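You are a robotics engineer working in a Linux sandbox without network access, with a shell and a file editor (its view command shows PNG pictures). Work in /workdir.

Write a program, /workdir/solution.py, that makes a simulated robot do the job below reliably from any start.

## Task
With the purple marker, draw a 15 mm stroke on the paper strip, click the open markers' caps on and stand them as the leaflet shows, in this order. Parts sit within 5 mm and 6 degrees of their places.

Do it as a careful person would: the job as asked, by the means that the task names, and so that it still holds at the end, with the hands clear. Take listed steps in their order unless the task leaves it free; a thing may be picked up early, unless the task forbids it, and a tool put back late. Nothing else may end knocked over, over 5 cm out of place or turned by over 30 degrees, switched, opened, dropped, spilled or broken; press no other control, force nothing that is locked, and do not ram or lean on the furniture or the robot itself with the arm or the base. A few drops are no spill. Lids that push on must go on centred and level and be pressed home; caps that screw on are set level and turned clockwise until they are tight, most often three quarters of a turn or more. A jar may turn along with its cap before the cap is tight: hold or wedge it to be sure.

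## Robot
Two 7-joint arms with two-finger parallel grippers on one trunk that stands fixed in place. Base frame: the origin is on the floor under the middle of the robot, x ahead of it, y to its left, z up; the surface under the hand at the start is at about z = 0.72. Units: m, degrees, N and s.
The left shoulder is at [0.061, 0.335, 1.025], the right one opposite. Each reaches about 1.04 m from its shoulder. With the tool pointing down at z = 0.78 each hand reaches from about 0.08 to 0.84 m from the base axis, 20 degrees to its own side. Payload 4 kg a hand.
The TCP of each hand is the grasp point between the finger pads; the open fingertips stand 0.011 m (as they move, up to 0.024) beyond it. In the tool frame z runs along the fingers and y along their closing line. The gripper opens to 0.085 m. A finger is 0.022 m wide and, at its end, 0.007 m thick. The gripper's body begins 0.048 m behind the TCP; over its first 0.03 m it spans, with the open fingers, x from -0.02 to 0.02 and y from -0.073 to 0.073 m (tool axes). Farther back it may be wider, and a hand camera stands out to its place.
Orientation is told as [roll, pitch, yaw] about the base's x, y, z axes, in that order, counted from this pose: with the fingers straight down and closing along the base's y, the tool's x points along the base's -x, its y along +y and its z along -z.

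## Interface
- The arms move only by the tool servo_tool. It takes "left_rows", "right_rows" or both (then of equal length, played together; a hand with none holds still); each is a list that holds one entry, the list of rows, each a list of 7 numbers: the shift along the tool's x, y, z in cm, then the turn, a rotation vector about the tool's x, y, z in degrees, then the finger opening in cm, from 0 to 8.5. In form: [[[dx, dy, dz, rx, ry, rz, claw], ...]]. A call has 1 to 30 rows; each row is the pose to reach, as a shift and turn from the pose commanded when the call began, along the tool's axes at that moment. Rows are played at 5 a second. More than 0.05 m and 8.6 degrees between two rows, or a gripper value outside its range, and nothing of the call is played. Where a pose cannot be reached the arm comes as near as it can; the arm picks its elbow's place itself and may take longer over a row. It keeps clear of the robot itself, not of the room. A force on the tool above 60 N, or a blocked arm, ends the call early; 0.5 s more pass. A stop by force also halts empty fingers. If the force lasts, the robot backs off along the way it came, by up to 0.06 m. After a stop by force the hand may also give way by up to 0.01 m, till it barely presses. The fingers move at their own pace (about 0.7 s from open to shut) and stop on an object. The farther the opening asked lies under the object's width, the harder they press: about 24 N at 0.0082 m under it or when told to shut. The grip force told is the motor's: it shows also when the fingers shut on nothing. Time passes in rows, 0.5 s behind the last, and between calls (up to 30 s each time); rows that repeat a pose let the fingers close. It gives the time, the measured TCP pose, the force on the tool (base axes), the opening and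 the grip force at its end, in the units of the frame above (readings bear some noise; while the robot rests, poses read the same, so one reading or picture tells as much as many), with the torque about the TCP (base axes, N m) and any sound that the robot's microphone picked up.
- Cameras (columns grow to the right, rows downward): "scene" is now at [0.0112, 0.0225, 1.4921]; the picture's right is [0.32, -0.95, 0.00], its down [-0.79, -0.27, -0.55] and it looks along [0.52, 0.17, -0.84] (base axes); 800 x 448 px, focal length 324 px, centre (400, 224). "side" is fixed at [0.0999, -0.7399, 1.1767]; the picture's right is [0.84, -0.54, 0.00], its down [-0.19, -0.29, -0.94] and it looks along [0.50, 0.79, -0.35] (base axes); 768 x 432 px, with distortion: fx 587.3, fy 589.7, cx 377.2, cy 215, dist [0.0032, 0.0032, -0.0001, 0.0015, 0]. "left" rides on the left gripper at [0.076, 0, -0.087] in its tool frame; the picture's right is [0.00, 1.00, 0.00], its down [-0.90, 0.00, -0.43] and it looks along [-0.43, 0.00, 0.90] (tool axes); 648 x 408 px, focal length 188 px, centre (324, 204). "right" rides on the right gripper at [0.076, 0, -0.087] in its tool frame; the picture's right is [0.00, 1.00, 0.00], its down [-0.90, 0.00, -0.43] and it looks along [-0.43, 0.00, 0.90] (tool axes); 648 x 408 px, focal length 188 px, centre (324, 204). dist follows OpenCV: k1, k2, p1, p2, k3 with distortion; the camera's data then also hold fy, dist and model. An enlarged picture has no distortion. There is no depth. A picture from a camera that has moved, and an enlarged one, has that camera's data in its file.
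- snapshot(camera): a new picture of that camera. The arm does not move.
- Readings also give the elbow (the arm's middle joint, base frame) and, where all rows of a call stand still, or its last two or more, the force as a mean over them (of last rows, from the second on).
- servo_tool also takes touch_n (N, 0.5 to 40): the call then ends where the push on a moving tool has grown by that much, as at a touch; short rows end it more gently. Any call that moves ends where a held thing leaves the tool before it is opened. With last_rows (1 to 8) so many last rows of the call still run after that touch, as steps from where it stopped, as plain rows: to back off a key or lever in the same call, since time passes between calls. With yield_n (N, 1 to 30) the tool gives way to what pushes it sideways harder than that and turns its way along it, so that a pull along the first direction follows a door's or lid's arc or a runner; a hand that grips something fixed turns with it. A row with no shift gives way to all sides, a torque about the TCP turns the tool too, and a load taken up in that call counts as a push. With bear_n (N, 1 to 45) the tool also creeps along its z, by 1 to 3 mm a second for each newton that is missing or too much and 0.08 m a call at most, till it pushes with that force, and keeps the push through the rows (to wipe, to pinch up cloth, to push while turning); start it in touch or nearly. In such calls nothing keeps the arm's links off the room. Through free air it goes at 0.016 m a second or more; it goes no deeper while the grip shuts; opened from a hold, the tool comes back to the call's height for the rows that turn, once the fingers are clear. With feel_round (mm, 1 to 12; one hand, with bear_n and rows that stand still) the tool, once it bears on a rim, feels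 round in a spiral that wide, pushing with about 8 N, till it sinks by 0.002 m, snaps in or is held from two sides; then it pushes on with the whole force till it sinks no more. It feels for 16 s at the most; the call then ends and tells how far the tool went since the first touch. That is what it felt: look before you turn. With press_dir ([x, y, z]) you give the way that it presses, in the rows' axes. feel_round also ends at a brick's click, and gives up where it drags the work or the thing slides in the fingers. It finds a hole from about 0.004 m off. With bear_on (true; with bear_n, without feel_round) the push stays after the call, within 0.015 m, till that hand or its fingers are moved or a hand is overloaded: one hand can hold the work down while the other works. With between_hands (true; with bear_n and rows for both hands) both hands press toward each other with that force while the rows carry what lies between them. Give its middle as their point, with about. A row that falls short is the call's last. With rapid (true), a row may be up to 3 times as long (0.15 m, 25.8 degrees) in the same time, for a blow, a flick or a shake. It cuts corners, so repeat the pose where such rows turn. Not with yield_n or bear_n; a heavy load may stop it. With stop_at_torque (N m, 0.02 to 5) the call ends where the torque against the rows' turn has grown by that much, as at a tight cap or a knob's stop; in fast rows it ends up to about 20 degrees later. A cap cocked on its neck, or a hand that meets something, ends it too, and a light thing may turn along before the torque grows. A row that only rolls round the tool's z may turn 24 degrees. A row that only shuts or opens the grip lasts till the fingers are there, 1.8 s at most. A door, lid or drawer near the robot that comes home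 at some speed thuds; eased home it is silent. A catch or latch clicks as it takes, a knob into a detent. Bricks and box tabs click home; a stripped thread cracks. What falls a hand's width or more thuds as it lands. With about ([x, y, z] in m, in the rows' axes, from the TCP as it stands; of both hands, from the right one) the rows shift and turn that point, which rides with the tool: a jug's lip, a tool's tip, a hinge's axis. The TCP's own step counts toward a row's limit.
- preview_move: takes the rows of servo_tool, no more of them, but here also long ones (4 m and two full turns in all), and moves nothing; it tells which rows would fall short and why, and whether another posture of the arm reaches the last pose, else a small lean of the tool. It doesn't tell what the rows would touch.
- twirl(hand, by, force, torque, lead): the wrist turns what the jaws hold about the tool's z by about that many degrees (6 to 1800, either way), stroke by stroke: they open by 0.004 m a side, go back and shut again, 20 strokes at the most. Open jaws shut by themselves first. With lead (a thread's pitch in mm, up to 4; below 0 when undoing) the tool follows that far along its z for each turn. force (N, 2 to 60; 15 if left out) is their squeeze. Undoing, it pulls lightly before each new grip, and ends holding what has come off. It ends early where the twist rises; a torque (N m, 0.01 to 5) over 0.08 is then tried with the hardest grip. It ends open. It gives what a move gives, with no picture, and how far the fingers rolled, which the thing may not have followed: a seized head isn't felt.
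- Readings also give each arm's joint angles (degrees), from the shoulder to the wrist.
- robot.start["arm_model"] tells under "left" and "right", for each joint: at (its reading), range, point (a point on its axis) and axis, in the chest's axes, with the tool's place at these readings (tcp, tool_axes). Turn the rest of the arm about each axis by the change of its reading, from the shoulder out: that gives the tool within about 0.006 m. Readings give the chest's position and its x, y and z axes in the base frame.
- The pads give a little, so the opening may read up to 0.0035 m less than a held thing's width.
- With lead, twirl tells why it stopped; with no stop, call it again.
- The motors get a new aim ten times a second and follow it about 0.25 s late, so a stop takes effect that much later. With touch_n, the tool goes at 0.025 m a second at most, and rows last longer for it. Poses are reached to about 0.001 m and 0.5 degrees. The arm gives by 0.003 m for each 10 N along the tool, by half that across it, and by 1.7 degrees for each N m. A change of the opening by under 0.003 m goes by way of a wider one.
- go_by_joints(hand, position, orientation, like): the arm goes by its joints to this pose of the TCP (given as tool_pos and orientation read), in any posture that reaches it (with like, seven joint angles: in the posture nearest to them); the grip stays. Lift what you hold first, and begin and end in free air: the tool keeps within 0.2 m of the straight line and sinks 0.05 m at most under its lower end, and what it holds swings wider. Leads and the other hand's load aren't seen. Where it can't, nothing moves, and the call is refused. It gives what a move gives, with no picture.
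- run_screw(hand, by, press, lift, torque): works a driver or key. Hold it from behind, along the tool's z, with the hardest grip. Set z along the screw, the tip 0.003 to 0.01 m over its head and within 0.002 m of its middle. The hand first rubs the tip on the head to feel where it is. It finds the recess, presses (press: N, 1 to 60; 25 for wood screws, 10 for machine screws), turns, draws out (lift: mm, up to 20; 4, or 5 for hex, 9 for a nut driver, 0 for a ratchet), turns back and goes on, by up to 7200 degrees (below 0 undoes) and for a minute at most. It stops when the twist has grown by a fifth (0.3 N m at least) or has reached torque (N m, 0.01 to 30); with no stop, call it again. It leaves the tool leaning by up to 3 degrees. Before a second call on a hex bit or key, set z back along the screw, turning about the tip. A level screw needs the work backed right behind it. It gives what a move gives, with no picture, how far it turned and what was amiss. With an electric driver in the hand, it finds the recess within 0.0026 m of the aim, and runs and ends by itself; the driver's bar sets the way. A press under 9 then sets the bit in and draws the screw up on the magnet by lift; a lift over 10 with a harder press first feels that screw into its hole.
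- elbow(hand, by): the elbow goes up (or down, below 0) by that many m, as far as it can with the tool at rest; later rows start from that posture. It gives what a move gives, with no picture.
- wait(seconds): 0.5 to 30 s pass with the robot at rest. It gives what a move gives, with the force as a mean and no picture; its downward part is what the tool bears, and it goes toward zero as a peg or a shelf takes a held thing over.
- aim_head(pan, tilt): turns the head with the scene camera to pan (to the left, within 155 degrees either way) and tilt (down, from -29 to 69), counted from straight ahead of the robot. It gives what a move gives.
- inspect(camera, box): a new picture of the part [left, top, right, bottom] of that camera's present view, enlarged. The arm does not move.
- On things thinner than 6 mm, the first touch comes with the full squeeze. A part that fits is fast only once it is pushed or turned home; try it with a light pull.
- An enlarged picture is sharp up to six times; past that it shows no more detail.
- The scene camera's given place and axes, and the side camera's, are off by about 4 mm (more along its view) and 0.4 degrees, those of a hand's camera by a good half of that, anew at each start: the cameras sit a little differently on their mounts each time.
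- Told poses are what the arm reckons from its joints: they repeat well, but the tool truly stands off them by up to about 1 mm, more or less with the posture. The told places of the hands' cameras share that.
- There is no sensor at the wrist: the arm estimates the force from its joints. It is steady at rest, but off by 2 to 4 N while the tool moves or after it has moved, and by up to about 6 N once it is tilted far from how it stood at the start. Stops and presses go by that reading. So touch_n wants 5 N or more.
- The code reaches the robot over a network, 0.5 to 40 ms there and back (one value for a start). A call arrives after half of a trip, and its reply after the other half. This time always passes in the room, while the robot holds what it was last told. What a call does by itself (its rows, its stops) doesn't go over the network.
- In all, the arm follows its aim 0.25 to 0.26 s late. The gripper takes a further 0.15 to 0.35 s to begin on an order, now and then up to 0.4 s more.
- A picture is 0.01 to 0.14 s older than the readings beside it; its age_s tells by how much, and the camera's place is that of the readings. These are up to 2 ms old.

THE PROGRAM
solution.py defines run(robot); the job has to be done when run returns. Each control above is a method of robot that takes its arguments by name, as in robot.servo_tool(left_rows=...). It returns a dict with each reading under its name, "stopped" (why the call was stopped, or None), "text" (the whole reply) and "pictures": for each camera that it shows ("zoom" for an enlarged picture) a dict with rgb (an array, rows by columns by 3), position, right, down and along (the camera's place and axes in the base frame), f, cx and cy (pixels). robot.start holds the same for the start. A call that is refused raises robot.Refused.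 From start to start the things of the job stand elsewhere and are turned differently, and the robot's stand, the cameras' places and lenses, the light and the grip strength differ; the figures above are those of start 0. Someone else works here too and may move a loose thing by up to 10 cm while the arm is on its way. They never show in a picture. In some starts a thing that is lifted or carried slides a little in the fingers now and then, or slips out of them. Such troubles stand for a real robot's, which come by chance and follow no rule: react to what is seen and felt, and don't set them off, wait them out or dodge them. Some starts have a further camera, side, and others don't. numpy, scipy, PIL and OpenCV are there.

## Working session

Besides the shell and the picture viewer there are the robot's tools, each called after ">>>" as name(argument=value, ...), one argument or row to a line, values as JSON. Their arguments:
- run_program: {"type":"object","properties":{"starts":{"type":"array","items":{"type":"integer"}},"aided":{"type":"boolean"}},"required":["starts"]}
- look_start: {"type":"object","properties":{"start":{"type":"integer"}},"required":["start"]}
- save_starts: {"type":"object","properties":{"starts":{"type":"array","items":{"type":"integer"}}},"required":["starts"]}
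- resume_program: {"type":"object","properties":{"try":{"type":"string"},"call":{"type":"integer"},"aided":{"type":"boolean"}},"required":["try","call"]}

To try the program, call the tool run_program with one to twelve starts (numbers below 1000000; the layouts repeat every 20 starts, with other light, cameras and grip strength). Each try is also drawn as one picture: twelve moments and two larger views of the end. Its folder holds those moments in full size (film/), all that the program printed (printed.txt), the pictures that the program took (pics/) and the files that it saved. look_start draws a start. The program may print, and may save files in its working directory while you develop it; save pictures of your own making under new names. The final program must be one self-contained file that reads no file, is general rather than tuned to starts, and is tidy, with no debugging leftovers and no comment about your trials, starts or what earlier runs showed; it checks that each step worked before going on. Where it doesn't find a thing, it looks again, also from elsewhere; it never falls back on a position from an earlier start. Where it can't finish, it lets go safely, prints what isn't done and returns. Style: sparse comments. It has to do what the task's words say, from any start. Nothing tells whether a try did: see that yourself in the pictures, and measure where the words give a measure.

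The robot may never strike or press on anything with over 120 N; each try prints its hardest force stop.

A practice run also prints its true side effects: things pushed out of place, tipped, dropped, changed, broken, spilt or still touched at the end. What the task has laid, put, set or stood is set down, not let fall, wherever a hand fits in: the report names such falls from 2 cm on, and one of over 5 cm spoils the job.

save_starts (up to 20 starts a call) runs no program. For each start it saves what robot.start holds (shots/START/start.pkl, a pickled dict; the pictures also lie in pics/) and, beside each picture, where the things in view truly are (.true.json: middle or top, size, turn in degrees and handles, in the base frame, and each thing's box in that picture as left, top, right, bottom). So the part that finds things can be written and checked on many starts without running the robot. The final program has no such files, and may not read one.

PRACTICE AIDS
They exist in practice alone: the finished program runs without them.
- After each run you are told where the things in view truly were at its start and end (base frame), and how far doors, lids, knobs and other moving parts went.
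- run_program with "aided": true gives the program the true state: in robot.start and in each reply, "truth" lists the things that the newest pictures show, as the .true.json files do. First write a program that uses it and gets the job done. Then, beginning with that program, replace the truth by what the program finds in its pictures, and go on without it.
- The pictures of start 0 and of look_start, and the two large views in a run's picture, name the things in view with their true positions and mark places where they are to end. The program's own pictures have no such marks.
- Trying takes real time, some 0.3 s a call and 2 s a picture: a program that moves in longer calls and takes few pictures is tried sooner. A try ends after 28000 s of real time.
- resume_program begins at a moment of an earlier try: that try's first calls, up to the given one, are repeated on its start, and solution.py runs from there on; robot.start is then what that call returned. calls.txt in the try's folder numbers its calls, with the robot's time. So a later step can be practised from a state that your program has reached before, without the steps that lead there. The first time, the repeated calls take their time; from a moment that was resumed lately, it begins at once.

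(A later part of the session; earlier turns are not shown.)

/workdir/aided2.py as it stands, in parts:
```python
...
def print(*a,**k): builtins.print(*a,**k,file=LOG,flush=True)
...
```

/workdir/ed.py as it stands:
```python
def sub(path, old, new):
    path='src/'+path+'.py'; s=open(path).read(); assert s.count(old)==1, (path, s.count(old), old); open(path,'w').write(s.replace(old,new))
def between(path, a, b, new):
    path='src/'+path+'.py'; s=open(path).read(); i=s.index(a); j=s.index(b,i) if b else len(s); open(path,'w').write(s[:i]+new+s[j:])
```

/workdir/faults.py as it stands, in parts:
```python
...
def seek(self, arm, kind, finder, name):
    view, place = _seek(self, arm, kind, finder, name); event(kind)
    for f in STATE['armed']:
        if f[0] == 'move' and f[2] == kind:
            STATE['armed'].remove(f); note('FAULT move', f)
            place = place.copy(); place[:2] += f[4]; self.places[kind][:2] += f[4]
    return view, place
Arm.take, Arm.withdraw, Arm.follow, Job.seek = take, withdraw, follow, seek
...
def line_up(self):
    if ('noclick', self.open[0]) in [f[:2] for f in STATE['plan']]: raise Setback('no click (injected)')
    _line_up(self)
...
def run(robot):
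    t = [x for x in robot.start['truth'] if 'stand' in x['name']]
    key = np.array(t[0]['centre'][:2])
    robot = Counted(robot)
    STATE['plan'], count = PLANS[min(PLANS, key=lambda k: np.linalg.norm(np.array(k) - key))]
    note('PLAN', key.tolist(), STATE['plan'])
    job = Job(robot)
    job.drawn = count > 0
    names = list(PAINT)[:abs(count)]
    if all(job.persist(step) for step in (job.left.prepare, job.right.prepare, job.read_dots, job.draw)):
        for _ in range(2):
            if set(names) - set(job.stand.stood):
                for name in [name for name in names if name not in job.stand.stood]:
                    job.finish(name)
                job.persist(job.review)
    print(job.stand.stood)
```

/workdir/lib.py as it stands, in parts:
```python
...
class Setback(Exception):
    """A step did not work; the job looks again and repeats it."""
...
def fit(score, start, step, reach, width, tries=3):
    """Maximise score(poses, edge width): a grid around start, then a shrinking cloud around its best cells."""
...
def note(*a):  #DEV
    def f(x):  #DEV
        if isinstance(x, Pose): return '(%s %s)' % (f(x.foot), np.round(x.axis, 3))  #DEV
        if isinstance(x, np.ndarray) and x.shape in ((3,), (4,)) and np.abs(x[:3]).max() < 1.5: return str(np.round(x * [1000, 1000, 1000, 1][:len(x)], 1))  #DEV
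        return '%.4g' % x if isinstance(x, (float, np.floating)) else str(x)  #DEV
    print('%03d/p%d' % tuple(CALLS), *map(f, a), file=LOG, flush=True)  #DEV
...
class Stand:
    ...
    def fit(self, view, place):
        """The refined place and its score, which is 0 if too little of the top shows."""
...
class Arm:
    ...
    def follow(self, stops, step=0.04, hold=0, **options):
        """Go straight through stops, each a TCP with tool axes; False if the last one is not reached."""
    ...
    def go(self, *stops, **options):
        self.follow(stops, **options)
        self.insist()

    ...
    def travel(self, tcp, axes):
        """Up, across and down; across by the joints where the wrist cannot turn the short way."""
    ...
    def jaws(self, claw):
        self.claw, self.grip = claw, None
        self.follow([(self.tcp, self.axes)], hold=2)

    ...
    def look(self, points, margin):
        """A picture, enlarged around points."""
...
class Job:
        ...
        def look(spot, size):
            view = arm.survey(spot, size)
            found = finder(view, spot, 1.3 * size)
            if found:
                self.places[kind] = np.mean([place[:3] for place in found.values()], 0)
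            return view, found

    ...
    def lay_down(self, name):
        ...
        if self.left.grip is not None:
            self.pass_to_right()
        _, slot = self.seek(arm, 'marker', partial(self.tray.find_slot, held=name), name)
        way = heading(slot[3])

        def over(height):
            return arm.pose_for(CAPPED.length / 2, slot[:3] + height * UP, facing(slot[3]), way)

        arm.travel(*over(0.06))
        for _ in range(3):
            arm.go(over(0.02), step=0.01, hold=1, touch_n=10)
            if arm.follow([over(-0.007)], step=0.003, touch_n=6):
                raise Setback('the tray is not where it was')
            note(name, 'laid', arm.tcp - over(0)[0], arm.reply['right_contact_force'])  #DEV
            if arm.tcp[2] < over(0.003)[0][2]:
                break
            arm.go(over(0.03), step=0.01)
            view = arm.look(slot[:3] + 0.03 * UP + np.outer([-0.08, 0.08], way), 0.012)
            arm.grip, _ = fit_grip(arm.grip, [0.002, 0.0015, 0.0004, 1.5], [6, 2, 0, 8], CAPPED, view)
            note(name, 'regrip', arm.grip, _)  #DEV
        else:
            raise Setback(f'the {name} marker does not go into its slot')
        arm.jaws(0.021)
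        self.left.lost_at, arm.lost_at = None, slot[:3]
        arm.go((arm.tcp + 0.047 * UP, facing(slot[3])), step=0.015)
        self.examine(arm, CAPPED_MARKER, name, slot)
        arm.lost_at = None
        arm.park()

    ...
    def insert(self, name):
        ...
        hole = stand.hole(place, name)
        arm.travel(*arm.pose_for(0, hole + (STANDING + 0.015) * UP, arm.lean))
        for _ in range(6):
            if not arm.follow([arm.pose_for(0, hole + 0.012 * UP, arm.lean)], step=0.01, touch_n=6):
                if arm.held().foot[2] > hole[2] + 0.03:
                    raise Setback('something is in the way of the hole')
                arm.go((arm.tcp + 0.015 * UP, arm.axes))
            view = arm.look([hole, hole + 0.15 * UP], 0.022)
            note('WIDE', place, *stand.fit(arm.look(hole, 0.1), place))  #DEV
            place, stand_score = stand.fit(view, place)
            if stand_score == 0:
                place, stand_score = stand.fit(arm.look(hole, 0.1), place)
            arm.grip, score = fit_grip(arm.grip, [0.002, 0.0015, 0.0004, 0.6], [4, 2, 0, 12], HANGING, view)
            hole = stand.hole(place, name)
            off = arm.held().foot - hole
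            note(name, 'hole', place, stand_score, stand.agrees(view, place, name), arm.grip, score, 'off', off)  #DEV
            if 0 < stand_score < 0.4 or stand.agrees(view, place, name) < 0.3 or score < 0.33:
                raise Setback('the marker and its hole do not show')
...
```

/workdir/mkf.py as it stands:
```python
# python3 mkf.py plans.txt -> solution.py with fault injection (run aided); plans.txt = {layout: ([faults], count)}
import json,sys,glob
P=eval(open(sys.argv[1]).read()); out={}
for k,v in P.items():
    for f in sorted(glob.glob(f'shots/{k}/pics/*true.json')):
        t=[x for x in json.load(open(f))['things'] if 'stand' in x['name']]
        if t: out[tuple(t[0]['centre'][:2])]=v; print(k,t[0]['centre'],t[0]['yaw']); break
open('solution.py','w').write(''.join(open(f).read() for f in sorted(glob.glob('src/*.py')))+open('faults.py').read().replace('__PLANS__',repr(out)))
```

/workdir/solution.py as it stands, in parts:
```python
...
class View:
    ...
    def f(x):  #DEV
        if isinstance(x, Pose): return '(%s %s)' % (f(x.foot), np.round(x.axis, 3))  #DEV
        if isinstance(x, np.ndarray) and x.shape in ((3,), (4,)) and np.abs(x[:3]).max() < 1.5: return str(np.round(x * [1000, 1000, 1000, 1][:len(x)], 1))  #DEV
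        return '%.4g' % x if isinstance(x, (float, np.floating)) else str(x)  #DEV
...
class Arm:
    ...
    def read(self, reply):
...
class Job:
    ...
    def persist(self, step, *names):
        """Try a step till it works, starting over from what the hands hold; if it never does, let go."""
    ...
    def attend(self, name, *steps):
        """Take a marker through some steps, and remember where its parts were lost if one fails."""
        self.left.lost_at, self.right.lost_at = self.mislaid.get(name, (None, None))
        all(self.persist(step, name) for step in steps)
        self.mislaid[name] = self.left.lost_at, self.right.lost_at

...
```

```bash
cd /workdir && python3 - <<'E'
from ed import *
between('g_job', "        arm.travel(*over(0.06))\n", "        arm.jaws(0.021)\n        self.left.lost_at", '''        arm.travel(*over(0.06))
        arm.go(over(0.02), step=0.01, hold=1, touch_n=10)
        if arm.follow([over(-0.009)], step=0.003, touch_n=6):
            raise Setback('the tray is not where it was')
        note(name, 'laid', arm.tcp - over(0)[0], arm.reply['right_contact_force'])  #DEV
        if arm.tcp[2] > over(0.008)[0][2]:
            raise Setback(f'the {name} marker does not go into its slot')
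''')
sub('g_job', "            note('WIDE', place, *stand.fit(arm.look(hole, 0.1), place))  #DEV\n", "")
E
grep -h "laid" runs/029*/log.txt | awk '{print $0}' | head -120; ls runs | tail -30
```

```text
085/p21 purple laid [ 0.  -0.4 -0.2] [-0.2, 0.5, 1.7]
132/p31 yellow laid [ 0.6 -0.4  5.3] [-0.4, -0.7, 0.5]
136/p32 yellow laid [-0.2  0.5 -0.1] [0.6, 0.6, 2.3]
178/p40 orange laid [ 1.2  0.4 -0.4] [-0.1, -0.1, 1.0]
220/p48 pink laid [-1.2  0.1  2.5] [0.8, 1.3, 2.2]
262/p56 lime laid [-0.1 -1.2  1.7] [1.5, 1.2, 2.6]
304/p64 teal laid [ 0.8  0.8 -0.1] [0.3, -0.1, 1.9]
351/p74 brown laid [ 0.5 -1.   0.6] [1.4, 1.9, 2.5]
398/p84 grey laid [-0.4  0.1  0.4] [1.0, -1.2, 1.9]
083/p21 purple laid [ 1.3  0.1 -0.6] [-3.6, -0.1, 0.7]
125/p29 yellow laid [ 0.2  1.8 -0.5] [-2.0, -0.2, -0.1]
167/p37 orange laid [1.9 0.9 1.4] [-2.0, 2.5, 0.7]
209/p45 pink laid [ 1.7  0.4 -0.4] [-2.6, -0.2, -1.6]
251/p53 lime laid [ 1.9 -0.4 -0.2] [-2.3, -1.5, -1.1]
293/p61 teal laid [1.6 0.3 2.2] [-1.0, 4.6, 1.6]
335/p69 brown laid [ 0.9 -0.1  0.5] [-1.6, 0.0, 0.5]
377/p77 grey laid [0.5 0.7 0. ] [-1.5, 0.3, -0.9]
084/p21 purple laid [-1.  -0.5  0.3] [-1.6, 2.4, 1.7]
125/p29 yellow laid [-1.3  0.7  1. ] [0.0, 2.2, 3.4]
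166/p37 orange laid [-0.3  0.3  0.6] [-2.6, 0.3, 1.8]
207/p45 pink laid [-0.9  0.5  1.2] [0.0, 2.3, 1.7]
248/p53 lime laid [-0.6 -0.3 -0.1] [0.3, 2.0, 3.2]
289/p61 teal laid [-1.6 -0.4  0.2] [-0.9, 1.2, 1.2]
335/p71 brown laid [-1.  -0.6 -0.2] [-0.8, 0.8, -0.3]
376/p79 grey laid [0.1 1.9 6.6] [-1.3, 0.5, 3.2]
380/p80 grey laid [ 0.4 -0.9  1.8] [-2.0, 1.2, 1.6]
083/p21 purple laid [0.9 0.7 0.6] [-0.8, -0.7, 5.2]
125/p29 yellow laid [ 1.3  1.3 -0.9] [0.6, 0.2, 4.0]
167/p37 orange laid [-0.6  0.5 -3. ] [0.8, -0.4, 3.6]
209/p45 pink laid [-0.   0.4 -2. ] [1.1, 1.4, 3.5]
251/p53 lime laid [-0.2  1.9  2.2] [2.0, 0.2, 4.4]
298/p63 teal laid [-1.4  0.4 -2.5] [0.5, 0.0, 5.6]
345/p73 brown laid [-0.8  1.8  3. ] [0.4, 2.6, 3.4]
403/p83 grey laid [-0.8  1.6  3.3] [-0.7, 0.9, 3.8]
407/p84 grey laid [0.3 0.6 1.2] [0.9, -1.4, 4.2]
080/p19 purple laid [0.4 1.  1.1] [-2.2, -0.1, 0.4]
121/p27 yellow laid [-0.7  0.3 -0.4] [-1.9, 1.3, 0.4]
163/p35 orange laid [-0.8  0.3  2.1] [-1.7, 0.7, 0.2]
204/p43 pink laid [0.1 0.8 0.9] [-1.2, -1.2, -2.4]
251/p53 lime laid [-0.8 -0.2 -1.2] [-2.1, -1.8, 1.0]
293/p61 teal laid [ 0.2 -1.  -0.7] [-2.3, -0.1, 1.0]
339/p71 brown laid [1.2 0.5 0.5] [-1.4, 0.6, 0.8]
381/p79 grey laid [-1.   1.   1.8] [-1.5, -1.8, -0.9]
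077/p19 purple laid [-0.5  1.7 -0.1] [-0.9, -0.5, -0.4]
119/p27 yellow laid [-0.7  1.7  0.1] [0.1, 0.4, -0.9]
161/p35 orange laid [-0.3 -0.1 -0.4] [0.8, -1.0, 0.5]
203/p43 pink laid [ 1.4  1.1 -0.2] [0.3, 1.7, -0.5]
245/p51 lime laid [1.8 0.1 0.7] [0.2, 0.1, 0.4]
292/p61 teal laid [1.8 0.8 0.1] [-0.4, 0.8, 0.1]
334/p69 brown laid [-2.1  0.9 -0.3] [-0.1, 0.7, 0.6]
376/p77 grey laid [1.  0.7 0.3] [0.6, -0.8, 2.0]
084/p21 purple laid [-0.7  0.1  4.6] [-2.0, 2.4, 0.7]
088/p22 purple laid [-1.   1.6  1.4] [0.2, 2.0, 1.1]
129/p30 yellow laid [-0.3  1.   2.6] [-0.7, 1.4, 2.5]
175/p40 orange laid [-0.3  0.5 -2.2] [-0.7, 1.1, 1.3]
221/p50 pink laid [-0.1  1.9 -1.4] [-0.4, 0.2, 1.8]
262/p58 lime laid [0.9 1.3 5.1] [-0.3, 2.6, 1.7]
266/p59 lime laid [-0.7  0.2  6.6] [0.3, 1.0, -0.8]
270/p60 lime laid [0.3 1.1 1.9] [0.2, -0.1, 2.8]
316/p70 teal laid [-0.5  1.2 -1.4] [-1.0, 1.2, 3.0]
363/p80 brown laid [ 0.7 -0.6 -1.8] [0.0, 1.5, 3.2]
404/p88 grey laid [1.5 0.3 6.7] [-1.1, 1.0, 1.1]
408/p89 grey laid [-0.4  1.5  1.2] [1.9, 1.6, 2.9]
078/p19 purple laid [ 0.9  1.2 -1.9] [1.5, 0.3, 0.1]
120/p27 yellow laid [ 0.8  2.2 -1.8] [0.4, -0.5, -0.5]
167/p37 orange laid [ 0.6  1.  -1.5] [-0.8, 0.5, 0.6]
214/p47 pink laid [-0.1  0.4 -2. ] [-0.2, -0.6, -1.4]
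256/p55 lime laid [-0.9 -0.2 -1.7] [-0.6, -0.7, 0.4]
303/p65 teal laid [-0.2  0.1 -1.7] [-1.2, 0.1, -0.2]
345/p73 brown laid [-0.5  0.8  0.3] [1.3, -1.0, 1.5]
392/p83 grey laid [ 0.9 -0.6 -1.8] [-0.3, 0.5, -1.1]
078/p19 purple laid [-0.1  0.5 -1.1] [-0.8, 1.5, 2.3]
124/p29 yellow laid [ 1.3  0.2 -0.8] [0.8, 2.3, 2.1]
165/p37 orange laid [ 1.5  0.5 -0.9] [0.0, -0.5, 2.7]
206/p45 pink laid [-0.7  0.3 -0.8] [1.5, 2.5, 2.6]
247/p53 lime laid [ 0.7  0.5 -0.8] [0.6, 1.3, 1.3]
288/p61 teal laid [-1.5  0.8 -0.6] [1.1, 1.8, 3.0]
330/p69 brown laid [-0.8  0.1 -1.3] [-0.2, 1.6, 2.1]
371/p77 grey laid [-0.4 -0.7 -0.3] [-0.3, -1.5, 4.3]
078/p19 purple laid [ 0.7 -0.9  2.7] [-1.0, -1.1, 1.0]
125/p29 yellow laid [ 0.4 -0.   2.9] [-0.8, -0.1, 0.0]
167/p37 orange laid [-0.4  0.6  2.7] [0.2, 0.0, 0.9]
209/p45 pink laid [-0.9  0.7  3.5] [0.0, -0.7, 0.3]
213/p46 pink laid [ 0.5 -0.4  2.9] [-0.7, -0.7, 1.1]
255/p54 lime laid [ 1.1 -0.6  3.9] [-0.3, 0.0, 0.7]
259/p55 lime laid [-0.1 -0.2  3. ] [-1.5, -0.9, 1.3]
263/p56 lime laid [ 0.3 -0.5  3.8] [0.1, -0.8, 0.5]
282/p58 lime laid [ 0.7 -0.4  3.3] [-0.3, -0.6, 0.2]
286/p59 lime laid [-0.2 -0.5  3.8] [-1.1, -1.1, 0.4]
290/p60 lime laid [-0.1 -0.8  3.4] [0.3, -0.4, 0.2]
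309/p62 lime laid [1.  0.5 4.1] [0.0, 0.0, -0.1]
313/p63 lime laid [ 0.2 -0.5  3.5] [-0.6, -0.1, 1.0]
317/p64 lime laid [ 0.2 -1.   3.4] [0.4, -0.5, 1.7]
336/p66 lime laid [ 1.3 -0.8  3.5] [-1.4, -0.5, 1.3]
340/p67 lime laid [ 0.7 -0.2  3.2] [0.1, -0.5, 0.0]
344/p68 lime laid [ 0.1 -0.7  3. ] [-1.2, -0.5, -0.4]
363/p70 lime laid [ 1.  -0.9  3.1] [0.4, -0.9, -0.5]
367/p71 lime laid [-0.7 -0.8  3. ] [1.1, -1.4, 1.8]
371/p72 lime laid [ 0.2 -0.9  3.6] [0.4, 0.8, 1.5]
390/p74 lime laid [0.6 0.1 3.2] [0.4, 1.7, 2.3]
394/p75 lime laid [ 0.5 -0.7  3.2] [0.3, -0.8, 1.7]
398/p76 lime laid [-0.  -0.7  3. ] [-0.2, -1.2, 1.0]
440/p84 teal laid [ 1.7 -0.8  3.6] [-0.4, -0.1, 0.5]
444/p85 teal laid [-0.6 -0.6  3.6] [-0.1, -1.5, 1.0]
448/p86 teal laid [-0.2 -0.9  3.2] [0.0, -0.5, 0.0]
467/p88 teal laid [ 1.8 -0.5  3.6] [0.3, -0.5, 0.5]
471/p89 teal laid [ 1.4 -0.1  4.4] [1.8, -0.7, 0.6]
475/p90 teal laid [ 0.5 -0.6  3.7] [-1.0, 0.1, 0.9]
494/p92 teal laid [-0.2  0.9  5.8] [-0.7, 0.2, 0.5]
498/p93 teal laid [ 1.5 -0.4  6.4] [0.8, -1.3, 0.7]
502/p94 teal laid [ 0.2 -0.5  6.3] [-0.5, -0.2, 1.5]
521/p96 teal laid [ 0.1 -0.5  5.5] [-0.1, 0.0, 1.0]
525/p97 teal laid [0.7 0.3 4.8] [-1.2, 0.6, -0.6]
529/p98 teal laid [ 0.2 -0.5  4.6] [0.3, 0.7, 0.8]
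548/p100 teal laid [0.5 0.5 4.6] [0.6, 0.1, 0.8]
552/p101 teal laid [ 0.2 -0.1  4. ] [0.2, -1.0, 0.4]
556/p102 teal laid [-0.2 -0.4  4.6] [-0.3, -0.8, 1.6]
575/p104 teal laid [0.7 0.5 3.4] [0.0, -1.3, -0.3]
579/p105 teal laid [ 0.2 -0.3  3.6] [0.4, 0.6, 1.2]
583/p106 teal laid [ 0.1 -0.4  3.9] [-0.1, 0.1, 1.2]
025_start9
026_start386428
026_start394801
026_start529922
026_start670307
026_start754725
026_start876440
026_start910629
026_start914624
026_start964983
026_start98006
027_start98006
028_start301
028_start303
028_start306
028_start308
028_start312
028_start314
028_start317
028_start319
029_start320
029_start321
029_start322
029_start324
029_start325
029_start326
029_start327
029_start328
029_start329
029_start330
```

```bash
cd /workdir && python3 - <<'E'
s=open('faults.py').read()
s=s.replace("self.open[0]","self.tray.open[0]")
i=s.index("        for _ in range(2):\n            if set(names)")
s=s[:i]+'''        for _ in range(2):
            for name in [n for n in job.tray.open if n in names]:
                job.attend(name, job.cap, job.lay_down)
        for _ in range(2):
            waiting = [name for name in names if name not in job.tray.open + job.stand.stood]
            for name in waiting:
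                job.attend(name, job.stand_up)
            if waiting:
                job.persist(job.review)
    print(job.stand.stood, job.tray.open)
'''
s=s.replace("place = place.copy(); place[:2] += f[4]; self.places[kind][:2] += f[4]",
"""place = place.copy(); place[:2] += f[4]; self.places[kind][:2] += f[4]
            if kind == 'marker': self.tray.slots = {n: p + [*f[4], 0, 0] for n, p in self.tray.slots.items()}""")
open('faults.py','w').write(s)
E
cat > p1.txt <<'E'
{1: ([('slip','right','takeR',3,0.03),('slip','left','withdrawR',2,0.03)],2),
 2: ([('dump','right','withdrawL',1,0.05,[0.5,-0.02,0.755,170,0]),('slip','left','takeL',2,0.03)],2),
 3: ([('move','right','marker',2,[0.03,-0.04]),('move','right','marker',5,[-0.06,0.05]),('move','left','stand',3,[0.05,0.06])],2),
 4: ([('slide','right','withdrawL',1,0.05,[0.006,0,0,0]),('slide','right','withdrawL',2,0.05,[0,0.002,0,6]),('slide','left','withdrawR',1,0.03,[0.004,0,0,5]),('slide','right','takeR',4,0.05,[-0.007,0,0,5])],2),
 5: ([('slip','right','withdrawL',1,0.4),('slip','right','takeR',4,0.015)],2),
 7: ([('slip','right','takeR',1,0.03),('slip','right','takeR',3,0.08)],2),
 9: ([('move','right','marker',1,[0.0,0.031]),('move','right','marker',3,[0.0,0.031]),('move','right','marker',5,[0.02,0.0]),('move','left','cap',1,[0.04,0.04])],2),
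 11: ([('slide','right','withdrawL',1,0.05,[-0.01,0,0,0]),('slide','right','withdrawL',2,0.05,[0,0,0,-10]),('slide','left','takeL',1,0.03,[0.003,0,0,8])],2),
 12: ([('block','purple',0,0,0),('noclick','yellow',0,0,0)],3)}
E
python3 mkf.py p1.txt; python3 -c "import ast;ast.parse(open('solution.py').read())"
```

```text
1 [0.624, 0.001, 0.743] 99.0
2 [0.615, 0.212, 0.743] 173.0
3 [0.656, 0.123, 0.745] -52.0
4 [0.635, 0.141, 0.745] 50.0
5 [0.561, 0.176, 0.743] 109.0
7 [0.629, 0.192, 0.745] -174.0
9 [0.691, 0.163, 0.745] -9.0
11 [0.496, 0.181, 0.745] -19.0
12 [0.644, 0.211, 0.743] 73.0
```

>>> run_program(
  starts=[401,402,403,404,405,407,409,411,412],
  aided=true,
)

```text
start 401: the program ran to its end; ended at 480 s after 271 calls; force stops 0; side effects: none; picture: runs/030_start401/film.png
truly, at the start (base frame, m): purple marker middle [0.566, -0.268, 0.738], turned -94.0 degrees; paper strip middle [0.725, -0.128, 0.724], its own corners [[0.576, -0.082, 0.722], [0.578, -0.175, 0.739], [0.869, -0.168, 0.747], [0.872, -0.077, 0.727]], 100% lying open; bamboo stand middle [0.624, 0.001, 0.743], turned 99.0 degrees; yellow marker middle [0.558, -0.361, 0.738], turned -94.0 degrees; orange marker middle [0.57, -0.206, 0.738], turned -94.0 degrees; pink marker middle [0.553, -0.423, 0.738], turned -95.0 degrees; lime marker middle [0.561, -0.33, 0.738], turned -95.0 degrees; teal marker middle [0.568, -0.237, 0.738], turned -95.0 degrees; brown marker middle [0.556, -0.39, 0.738], turned -94.0 degrees; grey marker middle [0.563, -0.299, 0.738], turned -94.0 degrees; yellow marker cap middle [0.606, 0.274, 0.745], turned -94.0 degrees; orange marker cap middle [0.647, 0.228, 0.745], turned -94.0 degrees; pink marker cap middle [0.613, 0.357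, 0.745], turned -94.0 degrees; purple marker cap middle [0.653, 0.312, 0.745], turned -94.0 degrees; lime marker cap middle [0.603, 0.232, 0.745], turned -94.0 degrees; teal marker cap middle [0.657, 0.354, 0.745], turned -94.0 degrees
truly, at the end (base frame, m): purple marker middle [0.585, 0.059, 0.794], turned 31.0 degrees; paper strip middle [0.725, -0.128, 0.724], its own corners [[0.576, -0.082, 0.722], [0.578, -0.175, 0.739], [0.869, -0.168, 0.747], [0.872, -0.077, 0.727]], 100% lying open; bamboo stand middle [0.624, 0.001, 0.743], turned 99.0 degrees; yellow marker middle [0.604, -0.066, 0.794], turned 2.0 degrees; orange marker middle [0.57, -0.208, 0.738], turned -94.0 degrees; pink marker middle [0.553, -0.424, 0.738], turned -94.0 degrees; lime marker middle [0.561, -0.331, 0.738], turned -94.0 degrees; teal marker middle [0.567, -0.237, 0.738], turned -94.0 degrees; brown marker middle [0.556, -0.394, 0.738], turned -94.0 degrees; grey marker middle [0.563, -0.301, 0.738], turned -94.0 degrees; yellow marker cap middle [0.604, -0.066, 0.849], turned -125.0 degrees; orange marker cap middle [0.647, 0.228, 0.745], turned -94.0 degrees; pink marker cap middle [0.613, 0.357, 0.745], turned -94.0 degrees; purple marker cap middle [0.585, 0.059, 0.849], turned -95.0 degrees; lime marker cap middle [0.603, 0.232, 0.745], turned -94.0 degrees; teal marker cap middle [0.657, 0.354, 0.745], turned -94.0 degrees
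the right hand lost its load; looking again
the left hand lost its load; looking again
['purple', 'yellow'] ['orange', 'pink', 'lime', 'teal', 'brown', 'grey']

start 402: the program ran to its end; ended at 723 s after 473 calls; force stops 0; side effects: none; picture: runs/030_start402/film.png
truly, at the start (base frame, m): purple marker middle [0.528, -0.128, 0.738], turned -94.0 degrees; paper strip middle [0.676, 0.077, 0.724], its own corners [[0.53, 0.13, 0.722], [0.526, 0.036, 0.735], [0.822, 0.029, 0.746], [0.826, 0.119, 0.72]], 100% lying open; bamboo stand middle [0.615, 0.212, 0.743], turned 173.0 degrees; yellow marker middle [0.522, -0.221, 0.738], turned -94.0 degrees; orange marker middle [0.532, -0.066, 0.738], turned -94.0 degrees; pink marker middle [0.518, -0.283, 0.738], turned -94.0 degrees; lime marker middle [0.524, -0.19, 0.738], turned -94.0 degrees; teal marker middle [0.53, -0.097, 0.738], turned -94.0 degrees; brown marker middle [0.52, -0.25, 0.738], turned -94.0 degrees; grey marker middle [0.526, -0.159, 0.738], turned -94.0 degrees; yellow marker cap middle [0.562, 0.414, 0.745], turned -94.0 degrees; orange marker cap middle [0.603, 0.369, 0.745], turned -94.0 degrees; pink marker cap middle [0.568, 0.498, 0.745], turned -94.0 degrees; purple marker cap middle [0.609, 0.453, 0.745], turned -94.0 degrees; lime marker cap middle [0.56, 0.372, 0.745], turned -94.0 degrees; teal marker cap middle [0.612, 0.495, 0.745], turned -94.0 degrees
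truly, at the end (base frame, m): purple marker middle [0.549, 0.192, 0.794], turned 25.0 degrees; paper strip middle [0.676, 0.077, 0.724], its own corners [[0.53, 0.13, 0.722], [0.526, 0.036, 0.735], [0.822, 0.029, 0.746], [0.826, 0.119, 0.72]], 100% lying open; bamboo stand middle [0.615, 0.212, 0.743], turned 173.0 degrees; yellow marker middle [0.522, -0.222, 0.738], turned -94.0 degrees; orange marker middle [0.532, -0.068, 0.738], turned -94.0 degrees; pink marker middle [0.517, -0.284, 0.738], turned -94.0 degrees; lime marker middle [0.524, -0.19, 0.738], turned -94.0 degrees; teal marker middle [0.53, -0.098, 0.738], turned -94.0 degrees; brown marker middle [0.52, -0.252, 0.738], turned -94.0 degrees; grey marker middle [0.526, -0.161, 0.738], turned -94.0 degrees; yellow marker cap middle [0.583, 0.427, 0.736], turned 36.0 degrees; orange marker cap middle [0.604, 0.369, 0.745], turned -94.0 degrees; pink marker cap middle [0.568, 0.498, 0.745], turned -94.0 degrees; purple marker cap middle [0.549, 0.192, 0.849], turned -103.0 degrees; lime marker cap middle [0.56, 0.372, 0.745], turned -94.0 degrees; teal marker cap middle [0.612, 0.495, 0.745], turned -94.0 degrees
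the right hand lost its load; looking again
the left hand lost its load; looking again
the yellow cap did not click on; looking again
the yellow cap did not click on; looking again
the yellow cap did not click on; looking again
the yellow cap did not click on; looking again
the yellow cap did not click on; looking again
the yellow cap is not where it was; looking again
the yellow cap is not where it was; looking again
the yellow cap is not where it was; looking again
the yellow cap is not where it was; looking again
the yellow cap is not where it was; looking again
the yellow cap is not where it was; looking again
['purple'] ['yellow', 'orange', 'pink', 'lime', 'teal', 'brown', 'grey']

start 403: the program ran to its end; ended at 436 s after 251 calls; force stops 0; side effects: none; picture: runs/030_start403/film.png
truly, at the start (base frame, m): purple marker middle [0.539, -0.126, 0.738], turned -89.0 degrees; paper strip middle [0.676, 0.023, 0.726], its own corners [[0.526, 0.066, 0.723], [0.529, -0.026, 0.744], [0.826, -0.02, 0.734], [0.822, 0.075, 0.72]], 100% lying open; bamboo stand middle [0.656, 0.123, 0.745], turned -52.0 degrees; yellow marker middle [0.54, -0.219, 0.738], turned -89.0 degrees; orange marker middle [0.539, -0.064, 0.738], turned -89.0 degrees; pink marker middle [0.541, -0.281, 0.738], turned -89.0 degrees; lime marker middle [0.54, -0.188, 0.738], turned -89.0 degrees; teal marker middle [0.539, -0.095, 0.738], turned -89.0 degrees; brown marker middle [0.541, -0.248, 0.738], turned -89.0 degrees; grey marker middle [0.54, -0.157, 0.738], turned -89.0 degrees; yellow marker cap middle [0.532, 0.417, 0.745], turned -89.0 degrees; orange marker cap middle [0.577, 0.376, 0.745], turned -89.0 degrees; pink marker cap middle [0.531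, 0.501, 0.745], turned -89.0 degrees; purple marker cap middle [0.576, 0.46, 0.745], turned -89.0 degrees; lime marker cap middle [0.533, 0.375, 0.745], turned -89.0 degrees; teal marker cap middle [0.575, 0.502, 0.745], turned -89.0 degrees
truly, at the end (base frame, m): purple marker middle [0.717, 0.092, 0.796], turned 31.0 degrees; paper strip middle [0.676, 0.023, 0.726], its own corners [[0.526, 0.066, 0.723], [0.529, -0.026, 0.744], [0.826, -0.02, 0.734], [0.822, 0.075, 0.72]], 100% lying open; bamboo stand middle [0.656, 0.123, 0.745], turned -52.0 degrees; yellow marker middle [0.639, 0.192, 0.794], turned 33.0 degrees; orange marker middle [0.539, -0.065, 0.738], turned -89.0 degrees; pink marker middle [0.541, -0.282, 0.738], turned -89.0 degrees; lime marker middle [0.54, -0.188, 0.738], turned -89.0 degrees; teal marker middle [0.539, -0.095, 0.738], turned -89.0 degrees; brown marker middle [0.541, -0.251, 0.738], turned -89.0 degrees; grey marker middle [0.54, -0.158, 0.738], turned -89.0 degrees; yellow marker cap middle [0.639, 0.193, 0.849], turned -87.0 degrees; orange marker cap middle [0.577, 0.376, 0.745], turned -89.0 degrees; pink marker cap middle [0.531, 0.501, 0.745], turned -89.0 degrees; purple marker cap middle [0.717, 0.093, 0.851], turned -90.0 degrees; lime marker cap middle [0.533, 0.375, 0.745], turned -89.0 degrees; teal marker cap middle [0.575, 0.502, 0.745], turned -89.0 degrees
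the purple marker does not go into its slot; looking again
the yellow marker does not go into its slot; looking again
the marker and its hole do not show; looking again
['purple', 'yellow'] ['orange', 'pink', 'lime', 'teal', 'brown', 'grey']

start 404: the program ran to its end; ended at 351 s after 194 calls; force stops 0; side effects: none; picture: runs/030_start404/film.png
truly, at the start (base frame, m): purple marker middle [0.512, -0.195, 0.738], turned -93.0 degrees; paper strip middle [0.675, -0.027, 0.724], its own corners [[0.526, 0.019, 0.72], [0.527, -0.074, 0.738], [0.824, -0.072, 0.733], [0.823, 0.023, 0.72]], 100% lying open; bamboo stand middle [0.635, 0.141, 0.745], turned 50.0 degrees; yellow marker middle [0.508, -0.288, 0.738], turned -93.0 degrees; orange marker middle [0.515, -0.133, 0.738], turned -93.0 degrees; pink marker middle [0.505, -0.35, 0.738], turned -93.0 degrees; lime marker middle [0.51, -0.257, 0.738], turned -93.0 degrees; teal marker middle [0.514, -0.164, 0.738], turned -93.0 degrees; brown marker middle [0.507, -0.318, 0.738], turned -93.0 degrees; grey marker middle [0.511, -0.226, 0.738], turned -93.0 degrees; yellow marker cap middle [0.535, 0.348, 0.745], turned -93.0 degrees; orange marker cap middle [0.578, 0.304, 0.745], turned -93.0 degrees; pink marker cap middle [0.539, 0.431, 0.745], turned -93.0 degrees; purple marker cap middle [0.581, 0.387, 0.745], turned -93.0 degrees; lime marker cap middle [0.534, 0.306, 0.745], turned -93.0 degrees; teal marker cap middle [0.583, 0.429, 0.745], turned -93.0 degrees
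truly, at the end (base frame, m): purple marker middle [0.652, 0.207, 0.796], turned 31.0 degrees; paper strip middle [0.675, -0.027, 0.724], its own corners [[0.526, 0.019, 0.72], [0.527, -0.074, 0.738], [0.824, -0.072, 0.733], [0.823, 0.023, 0.72]], 100% lying open; bamboo stand middle [0.635, 0.141, 0.745], turned 50.0 degrees; yellow marker middle [0.571, 0.111, 0.794], turned 32.0 degrees; orange marker middle [0.515, -0.134, 0.738], turned -93.0 degrees; pink marker middle [0.505, -0.351, 0.738], turned -93.0 degrees; lime marker middle [0.509, -0.256, 0.738], turned -93.0 degrees; teal marker middle [0.513, -0.165, 0.738], turned -93.0 degrees; brown marker middle [0.507, -0.32, 0.738], turned -93.0 degrees; grey marker middle [0.511, -0.227, 0.738], turned -93.0 degrees; yellow marker cap middle [0.57, 0.11, 0.849], turned -91.0 degrees; orange marker cap middle [0.578, 0.304, 0.745], turned -93.0 degrees; pink marker cap middle [0.539, 0.431, 0.745], turned -93.0 degrees; purple marker cap middle [0.651, 0.207, 0.851], turned -93.0 degrees; lime marker cap middle [0.534, 0.306, 0.745], turned -93.0 degrees; teal marker cap middle [0.583, 0.429, 0.745], turned -93.0 degrees
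['purple', 'yellow'] ['orange', 'pink', 'lime', 'teal', 'brown', 'grey']

start 405: the program ran to its end; ended at 3049 s after 1369 calls; force stops 0; side effects: none; picture: runs/030_start405/film.png
truly, at the start (base frame, m): purple marker middle [0.508, -0.132, 0.738], turned -92.0 degrees; paper strip middle [0.675, 0.023, 0.724], its own corners [[0.526, 0.069, 0.72], [0.527, -0.024, 0.738], [0.824, -0.022, 0.733], [0.823, 0.073, 0.72]], 100% lying open; bamboo stand middle [0.561, 0.176, 0.743], turned 109.0 degrees; yellow marker middle [0.505, -0.225, 0.738], turned -92.0 degrees; orange marker middle [0.511, -0.07, 0.738], turned -92.0 degrees; pink marker middle [0.502, -0.287, 0.738], turned -92.0 degrees; lime marker middle [0.506, -0.194, 0.738], turned -92.0 degrees; teal marker middle [0.51, -0.101, 0.738], turned -92.0 degrees; brown marker middle [0.503, -0.254, 0.738], turned -92.0 degrees; grey marker middle [0.507, -0.163, 0.738], turned -92.0 degrees; yellow marker cap middle [0.529, 0.411, 0.745], turned -92.0 degrees; orange marker cap middle [0.571, 0.367, 0.745], turned -92.0 degrees; pink marker cap middle [0.532, 0.495, 0.745], turned -92.0 degrees; purple marker cap middle [0.574, 0.451, 0.745], turned -92.0 degrees; lime marker cap middle [0.527, 0.369, 0.745], turned -92.0 degrees; teal marker cap middle [0.576, 0.493, 0.745], turned -92.0 degrees
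truly, at the end (base frame, m): purple marker middle [0.159, -0.146, 0.054], turned -117.0 degrees; paper strip middle [0.675, 0.023, 0.724], its own corners [[0.526, 0.069, 0.72], [0.527, -0.024, 0.738], [0.824, -0.022, 0.733], [0.823, 0.073, 0.72]], 100% lying open; bamboo stand middle [0.561, 0.176, 0.743], turned 109.0 degrees; yellow marker middle [0.554, 0.107, 0.794], turned 35.0 degrees; orange marker middle [0.511, -0.073, 0.738], turned -92.0 degrees; pink marker middle [0.502, -0.289, 0.738], turned -92.0 degrees; lime marker middle [0.506, -0.195, 0.738], turned -92.0 degrees; teal marker middle [0.509, -0.104, 0.738], turned -92.0 degrees; brown marker middle [0.503, -0.259, 0.738], turned -92.0 degrees; grey marker middle [0.507, -0.166, 0.738], turned -92.0 degrees; yellow marker cap middle [0.554, 0.107, 0.849], turned -89.0 degrees; orange marker cap middle [0.571, 0.367, 0.745], turned -92.0 degrees; pink marker cap middle [0.532, 0.495, 0.745], turned -92.0 degrees; purple marker cap middle [0.208, -0.171, 0.054], turned 63.0 degrees; lime marker cap middle [0.527, 0.369, 0.745], turned -92.0 degrees; teal marker cap middle [0.576, 0.493, 0.745], turned -92.0 degrees
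the right hand lost its load; looking again
the marker is not to be seen; looking again
the marker is not to be seen; looking again
the marker is not to be seen; looking again
the marker is not to be seen; looking again
the marker is not to be seen; looking again
the marker is not to be seen; looking again
the marker is not to be seen; looking again
the marker is not to be seen; looking again
the marker is not to be seen; looking again
the marker is not to be seen; looking again
the marker is not to be seen; looking again
the marker is not to be seen; looking again
the marker is not to be seen; looking again
the marker is not to be seen; looking again
the marker is not to be seen; looking again
the marker is not to be seen; looking again
the marker is not to be seen; looking again
['yellow'] ['orange', 'pink', 'lime', 'teal', 'brown', 'grey']

start 407: the program ran to its end; ended at 459 s after 298 calls; force stops 0; side effects: none; picture: runs/030_start407/film.png
truly, at the start (base frame, m): purple marker middle [0.572, -0.124, 0.738], turned -86.0 degrees; paper strip middle [0.675, 0.023, 0.724], its own corners [[0.526, 0.069, 0.72], [0.527, -0.024, 0.738], [0.824, -0.022, 0.733], [0.823, 0.073, 0.72]], 100% lying open; bamboo stand middle [0.629, 0.192, 0.745], turned -174.0 degrees; yellow marker middle [0.578, -0.217, 0.738], turned -86.0 degrees; orange marker middle [0.568, -0.062, 0.738], turned -86.0 degrees; pink marker middle [0.582, -0.279, 0.738], turned -86.0 degrees; lime marker middle [0.576, -0.186, 0.738], turned -86.0 degrees; teal marker middle [0.57, -0.093, 0.738], turned -86.0 degrees; brown marker middle [0.58, -0.246, 0.738], turned -86.0 degrees; grey marker middle [0.574, -0.155, 0.738], turned -86.0 degrees; yellow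 marker cap middle [0.537, 0.418, 0.745], turned -86.0 degrees; orange marker cap middle [0.583, 0.379, 0.745], turned -86.0 degrees; pink marker cap middle [0.532, 0.502, 0.745], turned -86.0 degrees; purple marker cap middle [0.578, 0.463, 0.745], turned -86.0 degrees; lime marker cap middle [0.539, 0.376, 0.745], turned -86.0 degrees; teal marker cap middle [0.576, 0.505, 0.745], turned -86.0 degrees
truly, at the end (base frame, m): purple marker middle [0.569, 0.156, 0.794], turned 11.0 degrees; paper strip middle [0.675, 0.023, 0.724], its own corners [[0.526, 0.069, 0.72], [0.527, -0.024, 0.738], [0.824, -0.022, 0.733], [0.823, 0.073, 0.72]], 100% lying open; bamboo stand middle [0.629, 0.192, 0.745], turned -174.0 degrees; yellow marker middle [0.694, 0.17, 0.796], turned 31.0 degrees; orange marker middle [0.568, -0.061, 0.738], turned -86.0 degrees; pink marker middle [0.582, -0.279, 0.738], turned -86.0 degrees; lime marker middle [0.576, -0.185, 0.738], turned -86.0 degrees; teal marker middle [0.57, -0.093, 0.738], turned -86.0 degrees; brown marker middle [0.58, -0.248, 0.738], turned -86.0 degrees; grey marker middle [0.574, -0.155, 0.738], turned -86.0 degrees; yellow marker cap middle [0.693, 0.17, 0.852], turned -81.0 degrees; orange marker cap middle [0.583, 0.379, 0.745], turned -86.0 degrees; pink marker cap middle [0.532, 0.502, 0.745], turned -86.0 degrees; purple marker cap middle [0.567, 0.155, 0.849], turned -83.0 degrees; lime marker cap middle [0.539, 0.376, 0.745], turned -86.0 degrees; teal marker cap middle [0.576, 0.505, 0.745], turned -86.0 degrees
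the right hand lost its load; looking again
the right hand lost its load; looking again
the yellow marker does not go into its hole; looking again
['purple', 'yellow'] ['orange', 'pink', 'lime', 'teal', 'brown', 'grey']

start 409: the program ran to its end; ended at 445 s after 265 calls; force stops 0; side effects: none; picture: runs/030_start409/film.png
truly, at the start (base frame, m): purple marker middle [0.593, -0.213, 0.738], turned -91.0 degrees; paper strip middle [0.715, -0.023, 0.724], its own corners [[0.569, 0.031, 0.722], [0.565, -0.063, 0.735], [0.861, -0.067, 0.75], [0.866, 0.02, 0.72]], 100% lying open; bamboo stand middle [0.691, 0.163, 0.745], turned -9.0 degrees; yellow marker middle [0.591, -0.306, 0.738], turned -91.0 degrees; orange marker middle [0.594, -0.151, 0.738], turned -91.0 degrees; pink marker middle [0.59, -0.368, 0.738], turned -91.0 degrees; lime marker middle [0.592, -0.275, 0.738], turned -91.0 degrees; teal marker middle [0.594, -0.182, 0.738], turned -91.0 degrees; brown marker middle [0.591, -0.335, 0.738], turned -91.0 degrees; grey marker middle [0.593, -0.244, 0.738], turned -91.0 degrees; yellow marker cap middle [0.601, 0.331, 0.745], turned -91.0 degrees; orange marker cap middle [0.645, 0.288, 0.745], turned -91.0 degrees; pink marker cap middle [0.603, 0.415, 0.745], turned -91.0 degrees; purple marker cap middle [0.646, 0.372, 0.745], turned -91.0 degrees; lime marker cap middle [0.601, 0.289, 0.745], turned -91.0 degrees; teal marker cap middle [0.647, 0.414, 0.745], turned -91.0 degrees
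truly, at the end (base frame, m): purple marker middle [0.757, 0.183, 0.796], turned 31.0 degrees; paper strip middle [0.715, -0.023, 0.724], its own corners [[0.569, 0.031, 0.722], [0.565, -0.063, 0.735], [0.861, -0.067, 0.75], [0.866, 0.02, 0.72]], 100% lying open; bamboo stand middle [0.691, 0.163, 0.745], turned -9.0 degrees; yellow marker middle [0.633, 0.203, 0.794], turned 31.0 degrees; orange marker middle [0.594, -0.152, 0.738], turned -91.0 degrees; pink marker middle [0.59, -0.369, 0.738], turned -91.0 degrees; lime marker middle [0.592, -0.276, 0.738], turned -91.0 degrees; teal marker middle [0.594, -0.182, 0.738], turned -91.0 degrees; brown marker middle [0.591, -0.338, 0.738], turned -91.0 degrees; grey marker middle [0.592, -0.245, 0.738], turned -91.0 degrees; yellow marker cap middle [0.633, 0.204, 0.849], turned -90.0 degrees; orange marker cap middle [0.645, 0.288, 0.745], turned -91.0 degrees; pink marker cap middle [0.603, 0.415, 0.745], turned -91.0 degrees; purple marker cap middle [0.757, 0.184, 0.851], turned -91.0 degrees; lime marker cap middle [0.601, 0.289, 0.745], turned -91.0 degrees; teal marker cap middle [0.647, 0.414, 0.745], turned -91.0 degrees
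the purple cap is not where it was; looking again
the purple marker is not where it was; looking again
the purple marker does not go into its slot; looking again
the yellow marker is not where it was; looking again
['purple', 'yellow'] ['orange', 'pink', 'lime', 'teal', 'brown', 'grey']

start 411: the program ran to its end; ended at 399 s after 221 calls; force stops 0; side effects: none; picture: runs/030_start411/film.png
truly, at the start (base frame, m): purple marker middle [0.454, -0.086, 0.738], turned -88.0 degrees; paper strip middle [0.575, 0.073, 0.724], its own corners [[0.426, 0.119, 0.722], [0.426, 0.026, 0.736], [0.723, 0.031, 0.742], [0.723, 0.122, 0.72]], 100% lying open; bamboo stand middle [0.496, 0.181, 0.745], turned -19.0 degrees; yellow marker middle [0.458, -0.179, 0.738], turned -88.0 degrees; orange marker middle [0.452, -0.024, 0.738], turned -88.0 degrees; pink marker middle [0.46, -0.241, 0.738], turned -88.0 degrees; lime marker middle [0.457, -0.148, 0.738], turned -88.0 degrees; teal marker middle [0.453, -0.055, 0.738], turned -88.0 degrees; brown marker middle [0.459, -0.209, 0.738], turned -88.0 degrees; grey marker middle [0.455, -0.117, 0.738], turned -88.0 degrees; yellow marker cap middle [0.431, 0.456, 0.745], turned -88.0 degrees; orange marker cap middle [0.477, 0.416, 0.745], turned -88.0 degrees; pink marker cap middle [0.428, 0.54, 0.745], turned -88.0 degrees; purple marker cap middle [0.473, 0.5, 0.745], turned -88.0 degrees; lime marker cap middle [0.433, 0.414, 0.745], turned -88.0 degrees; teal marker cap middle [0.472, 0.542, 0.745], turned -88.0 degrees
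truly, at the end (base frame, m): purple marker middle [0.564, 0.188, 0.796], turned 32.0 degrees; paper strip middle [0.575, 0.073, 0.724], its own corners [[0.426, 0.119, 0.722], [0.426, 0.026, 0.736], [0.723, 0.031, 0.742], [0.723, 0.122, 0.72]], 100% lying open; bamboo stand middle [0.496, 0.181, 0.745], turned -19.0 degrees; yellow marker middle [0.445, 0.229, 0.794], turned 12.0 degrees; orange marker middle [0.452, -0.025, 0.738], turned -88.0 degrees; pink marker middle [0.46, -0.241, 0.738], turned -88.0 degrees; lime marker middle [0.456, -0.148, 0.738], turned -88.0 degrees; teal marker middle [0.452, -0.055, 0.738], turned -88.0 degrees; brown marker middle [0.459, -0.209, 0.738], turned -88.0 degrees; grey marker middle [0.455, -0.118, 0.738], turned -88.0 degrees; yellow marker cap middle [0.444, 0.23, 0.85], turned -108.0 degrees; orange marker cap middle [0.477, 0.416, 0.745], turned -88.0 degrees; pink marker cap middle [0.428, 0.54, 0.745], turned -88.0 degrees; purple marker cap middle [0.563, 0.189, 0.852], turned -87.0 degrees; lime marker cap middle [0.433, 0.414, 0.745], turned -88.0 degrees; teal marker cap middle [0.472, 0.542, 0.745], turned -88.0 degrees
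the yellow marker does not go into its slot; looking again
['purple', 'yellow'] ['orange', 'pink', 'lime', 'teal', 'brown', 'grey']

start 412: the program ran to its end; ended at 1209 s after 926 calls; force stops 0; side effects: none; picture: runs/030_start412/film.png
truly, at the start (base frame, m): purple marker middle [0.549, -0.07, 0.738], turned -90.0 degrees; paper strip middle [0.675, 0.072, 0.726], its own corners [[0.527, 0.121, 0.72], [0.526, 0.03, 0.742], [0.823, 0.025, 0.737], [0.824, 0.119, 0.72]], 100% lying open; bamboo stand middle [0.644, 0.212, 0.743], turned 73.0 degrees; yellow marker middle [0.549, -0.163, 0.738], turned -90.0 degrees; orange marker middle [0.549, -0.008, 0.738], turned -90.0 degrees; pink marker middle [0.55, -0.225, 0.738], turned -90.0 degrees; lime marker middle [0.549, -0.132, 0.738], turned -90.0 degrees; teal marker middle [0.549, -0.039, 0.738], turned -90.0 degrees; brown marker middle [0.549, -0.192, 0.738], turned -90.0 degrees; grey marker middle [0.549, -0.101, 0.738], turned -90.0 degrees; yellow marker cap middle [0.545, 0.474, 0.745], turned -90.0 degrees; orange marker cap middle [0.589, 0.432, 0.745], turned -90.0 degrees; pink marker cap middle [0.545, 0.558, 0.745], turned -90.0 degrees; purple marker cap middle [0.589, 0.516, 0.745], turned -90.0 degrees; lime marker cap middle [0.545, 0.432, 0.745], turned -90.0 degrees; teal marker cap middle [0.589, 0.558, 0.745], turned -90.0 degrees
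truly, at the end (base frame, m): purple marker middle [0.543, -0.076, 0.738], turned -89.0 degrees; paper strip middle [0.675, 0.072, 0.726], its own corners [[0.527, 0.121, 0.72], [0.526, 0.03, 0.742], [0.823, 0.025, 0.737], [0.824, 0.119, 0.72]], 100% lying open; bamboo stand middle [0.644, 0.212, 0.743], turned 73.0 degrees; yellow marker middle [0.548, -0.168, 0.738], turned -90.0 degrees; orange marker middle [0.547, -0.014, 0.738], turned -90.0 degrees; pink marker middle [0.549, -0.231, 0.738], turned -89.0 degrees; lime marker middle [0.548, -0.137, 0.738], turned -89.0 degrees; teal marker middle [0.547, -0.044, 0.738], turned -89.0 degrees; brown marker middle [0.549, -0.2, 0.738], turned -89.0 degrees; grey marker middle [0.548, -0.106, 0.738], turned -89.0 degrees; yellow marker cap middle [0.545, 0.474, 0.745], turned -88.0 degrees; orange marker cap middle [0.59, 0.432, 0.745], turned -88.0 degrees; pink marker cap middle [0.545, 0.558, 0.745], turned -90.0 degrees; purple marker cap middle [0.599, -0.075, 0.738], turned -89.0 degrees; lime marker cap middle [0.546, 0.432, 0.745], turned -90.0 degrees; teal marker cap middle [0.589, 0.558, 0.745], turned -90.0 degrees
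no click (injected); looking again
no click (injected); looking again
no click (injected); looking again
no click (injected); looking again
no click (injected); looking again
no click (injected); looking again
no click (injected); looking again
no click (injected); looking again
no click (injected); looking again
no click (injected); looking again
no click (injected); looking again
no click (injected); looking again
no click (injected); looking again
no click (injected); looking again
no click (injected); looking again
no click (injected); looking again
no click (injected); looking again
no click (injected); looking again
no click (injected); looking again
no click (injected); looking again
no click (injected); looking again
no click (injected); looking again
no click (injected); looking again
no click (injected); looking again
blocked (injected); looking again
blocked (injected); looking again
blocked (injected); looking again
blocked (injected); looking again
blocked (injected); looking again
blocked (injected); looking again
blocked (injected); looking again
blocked (injected); looking again
blocked (injected); looking again
blocked (injected); looking again
blocked (injected); looking again
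blocked (injected); looking again
[] ['yellow', 'orange', 'pink', 'lime', 'teal', 'brown', 'grey']
```

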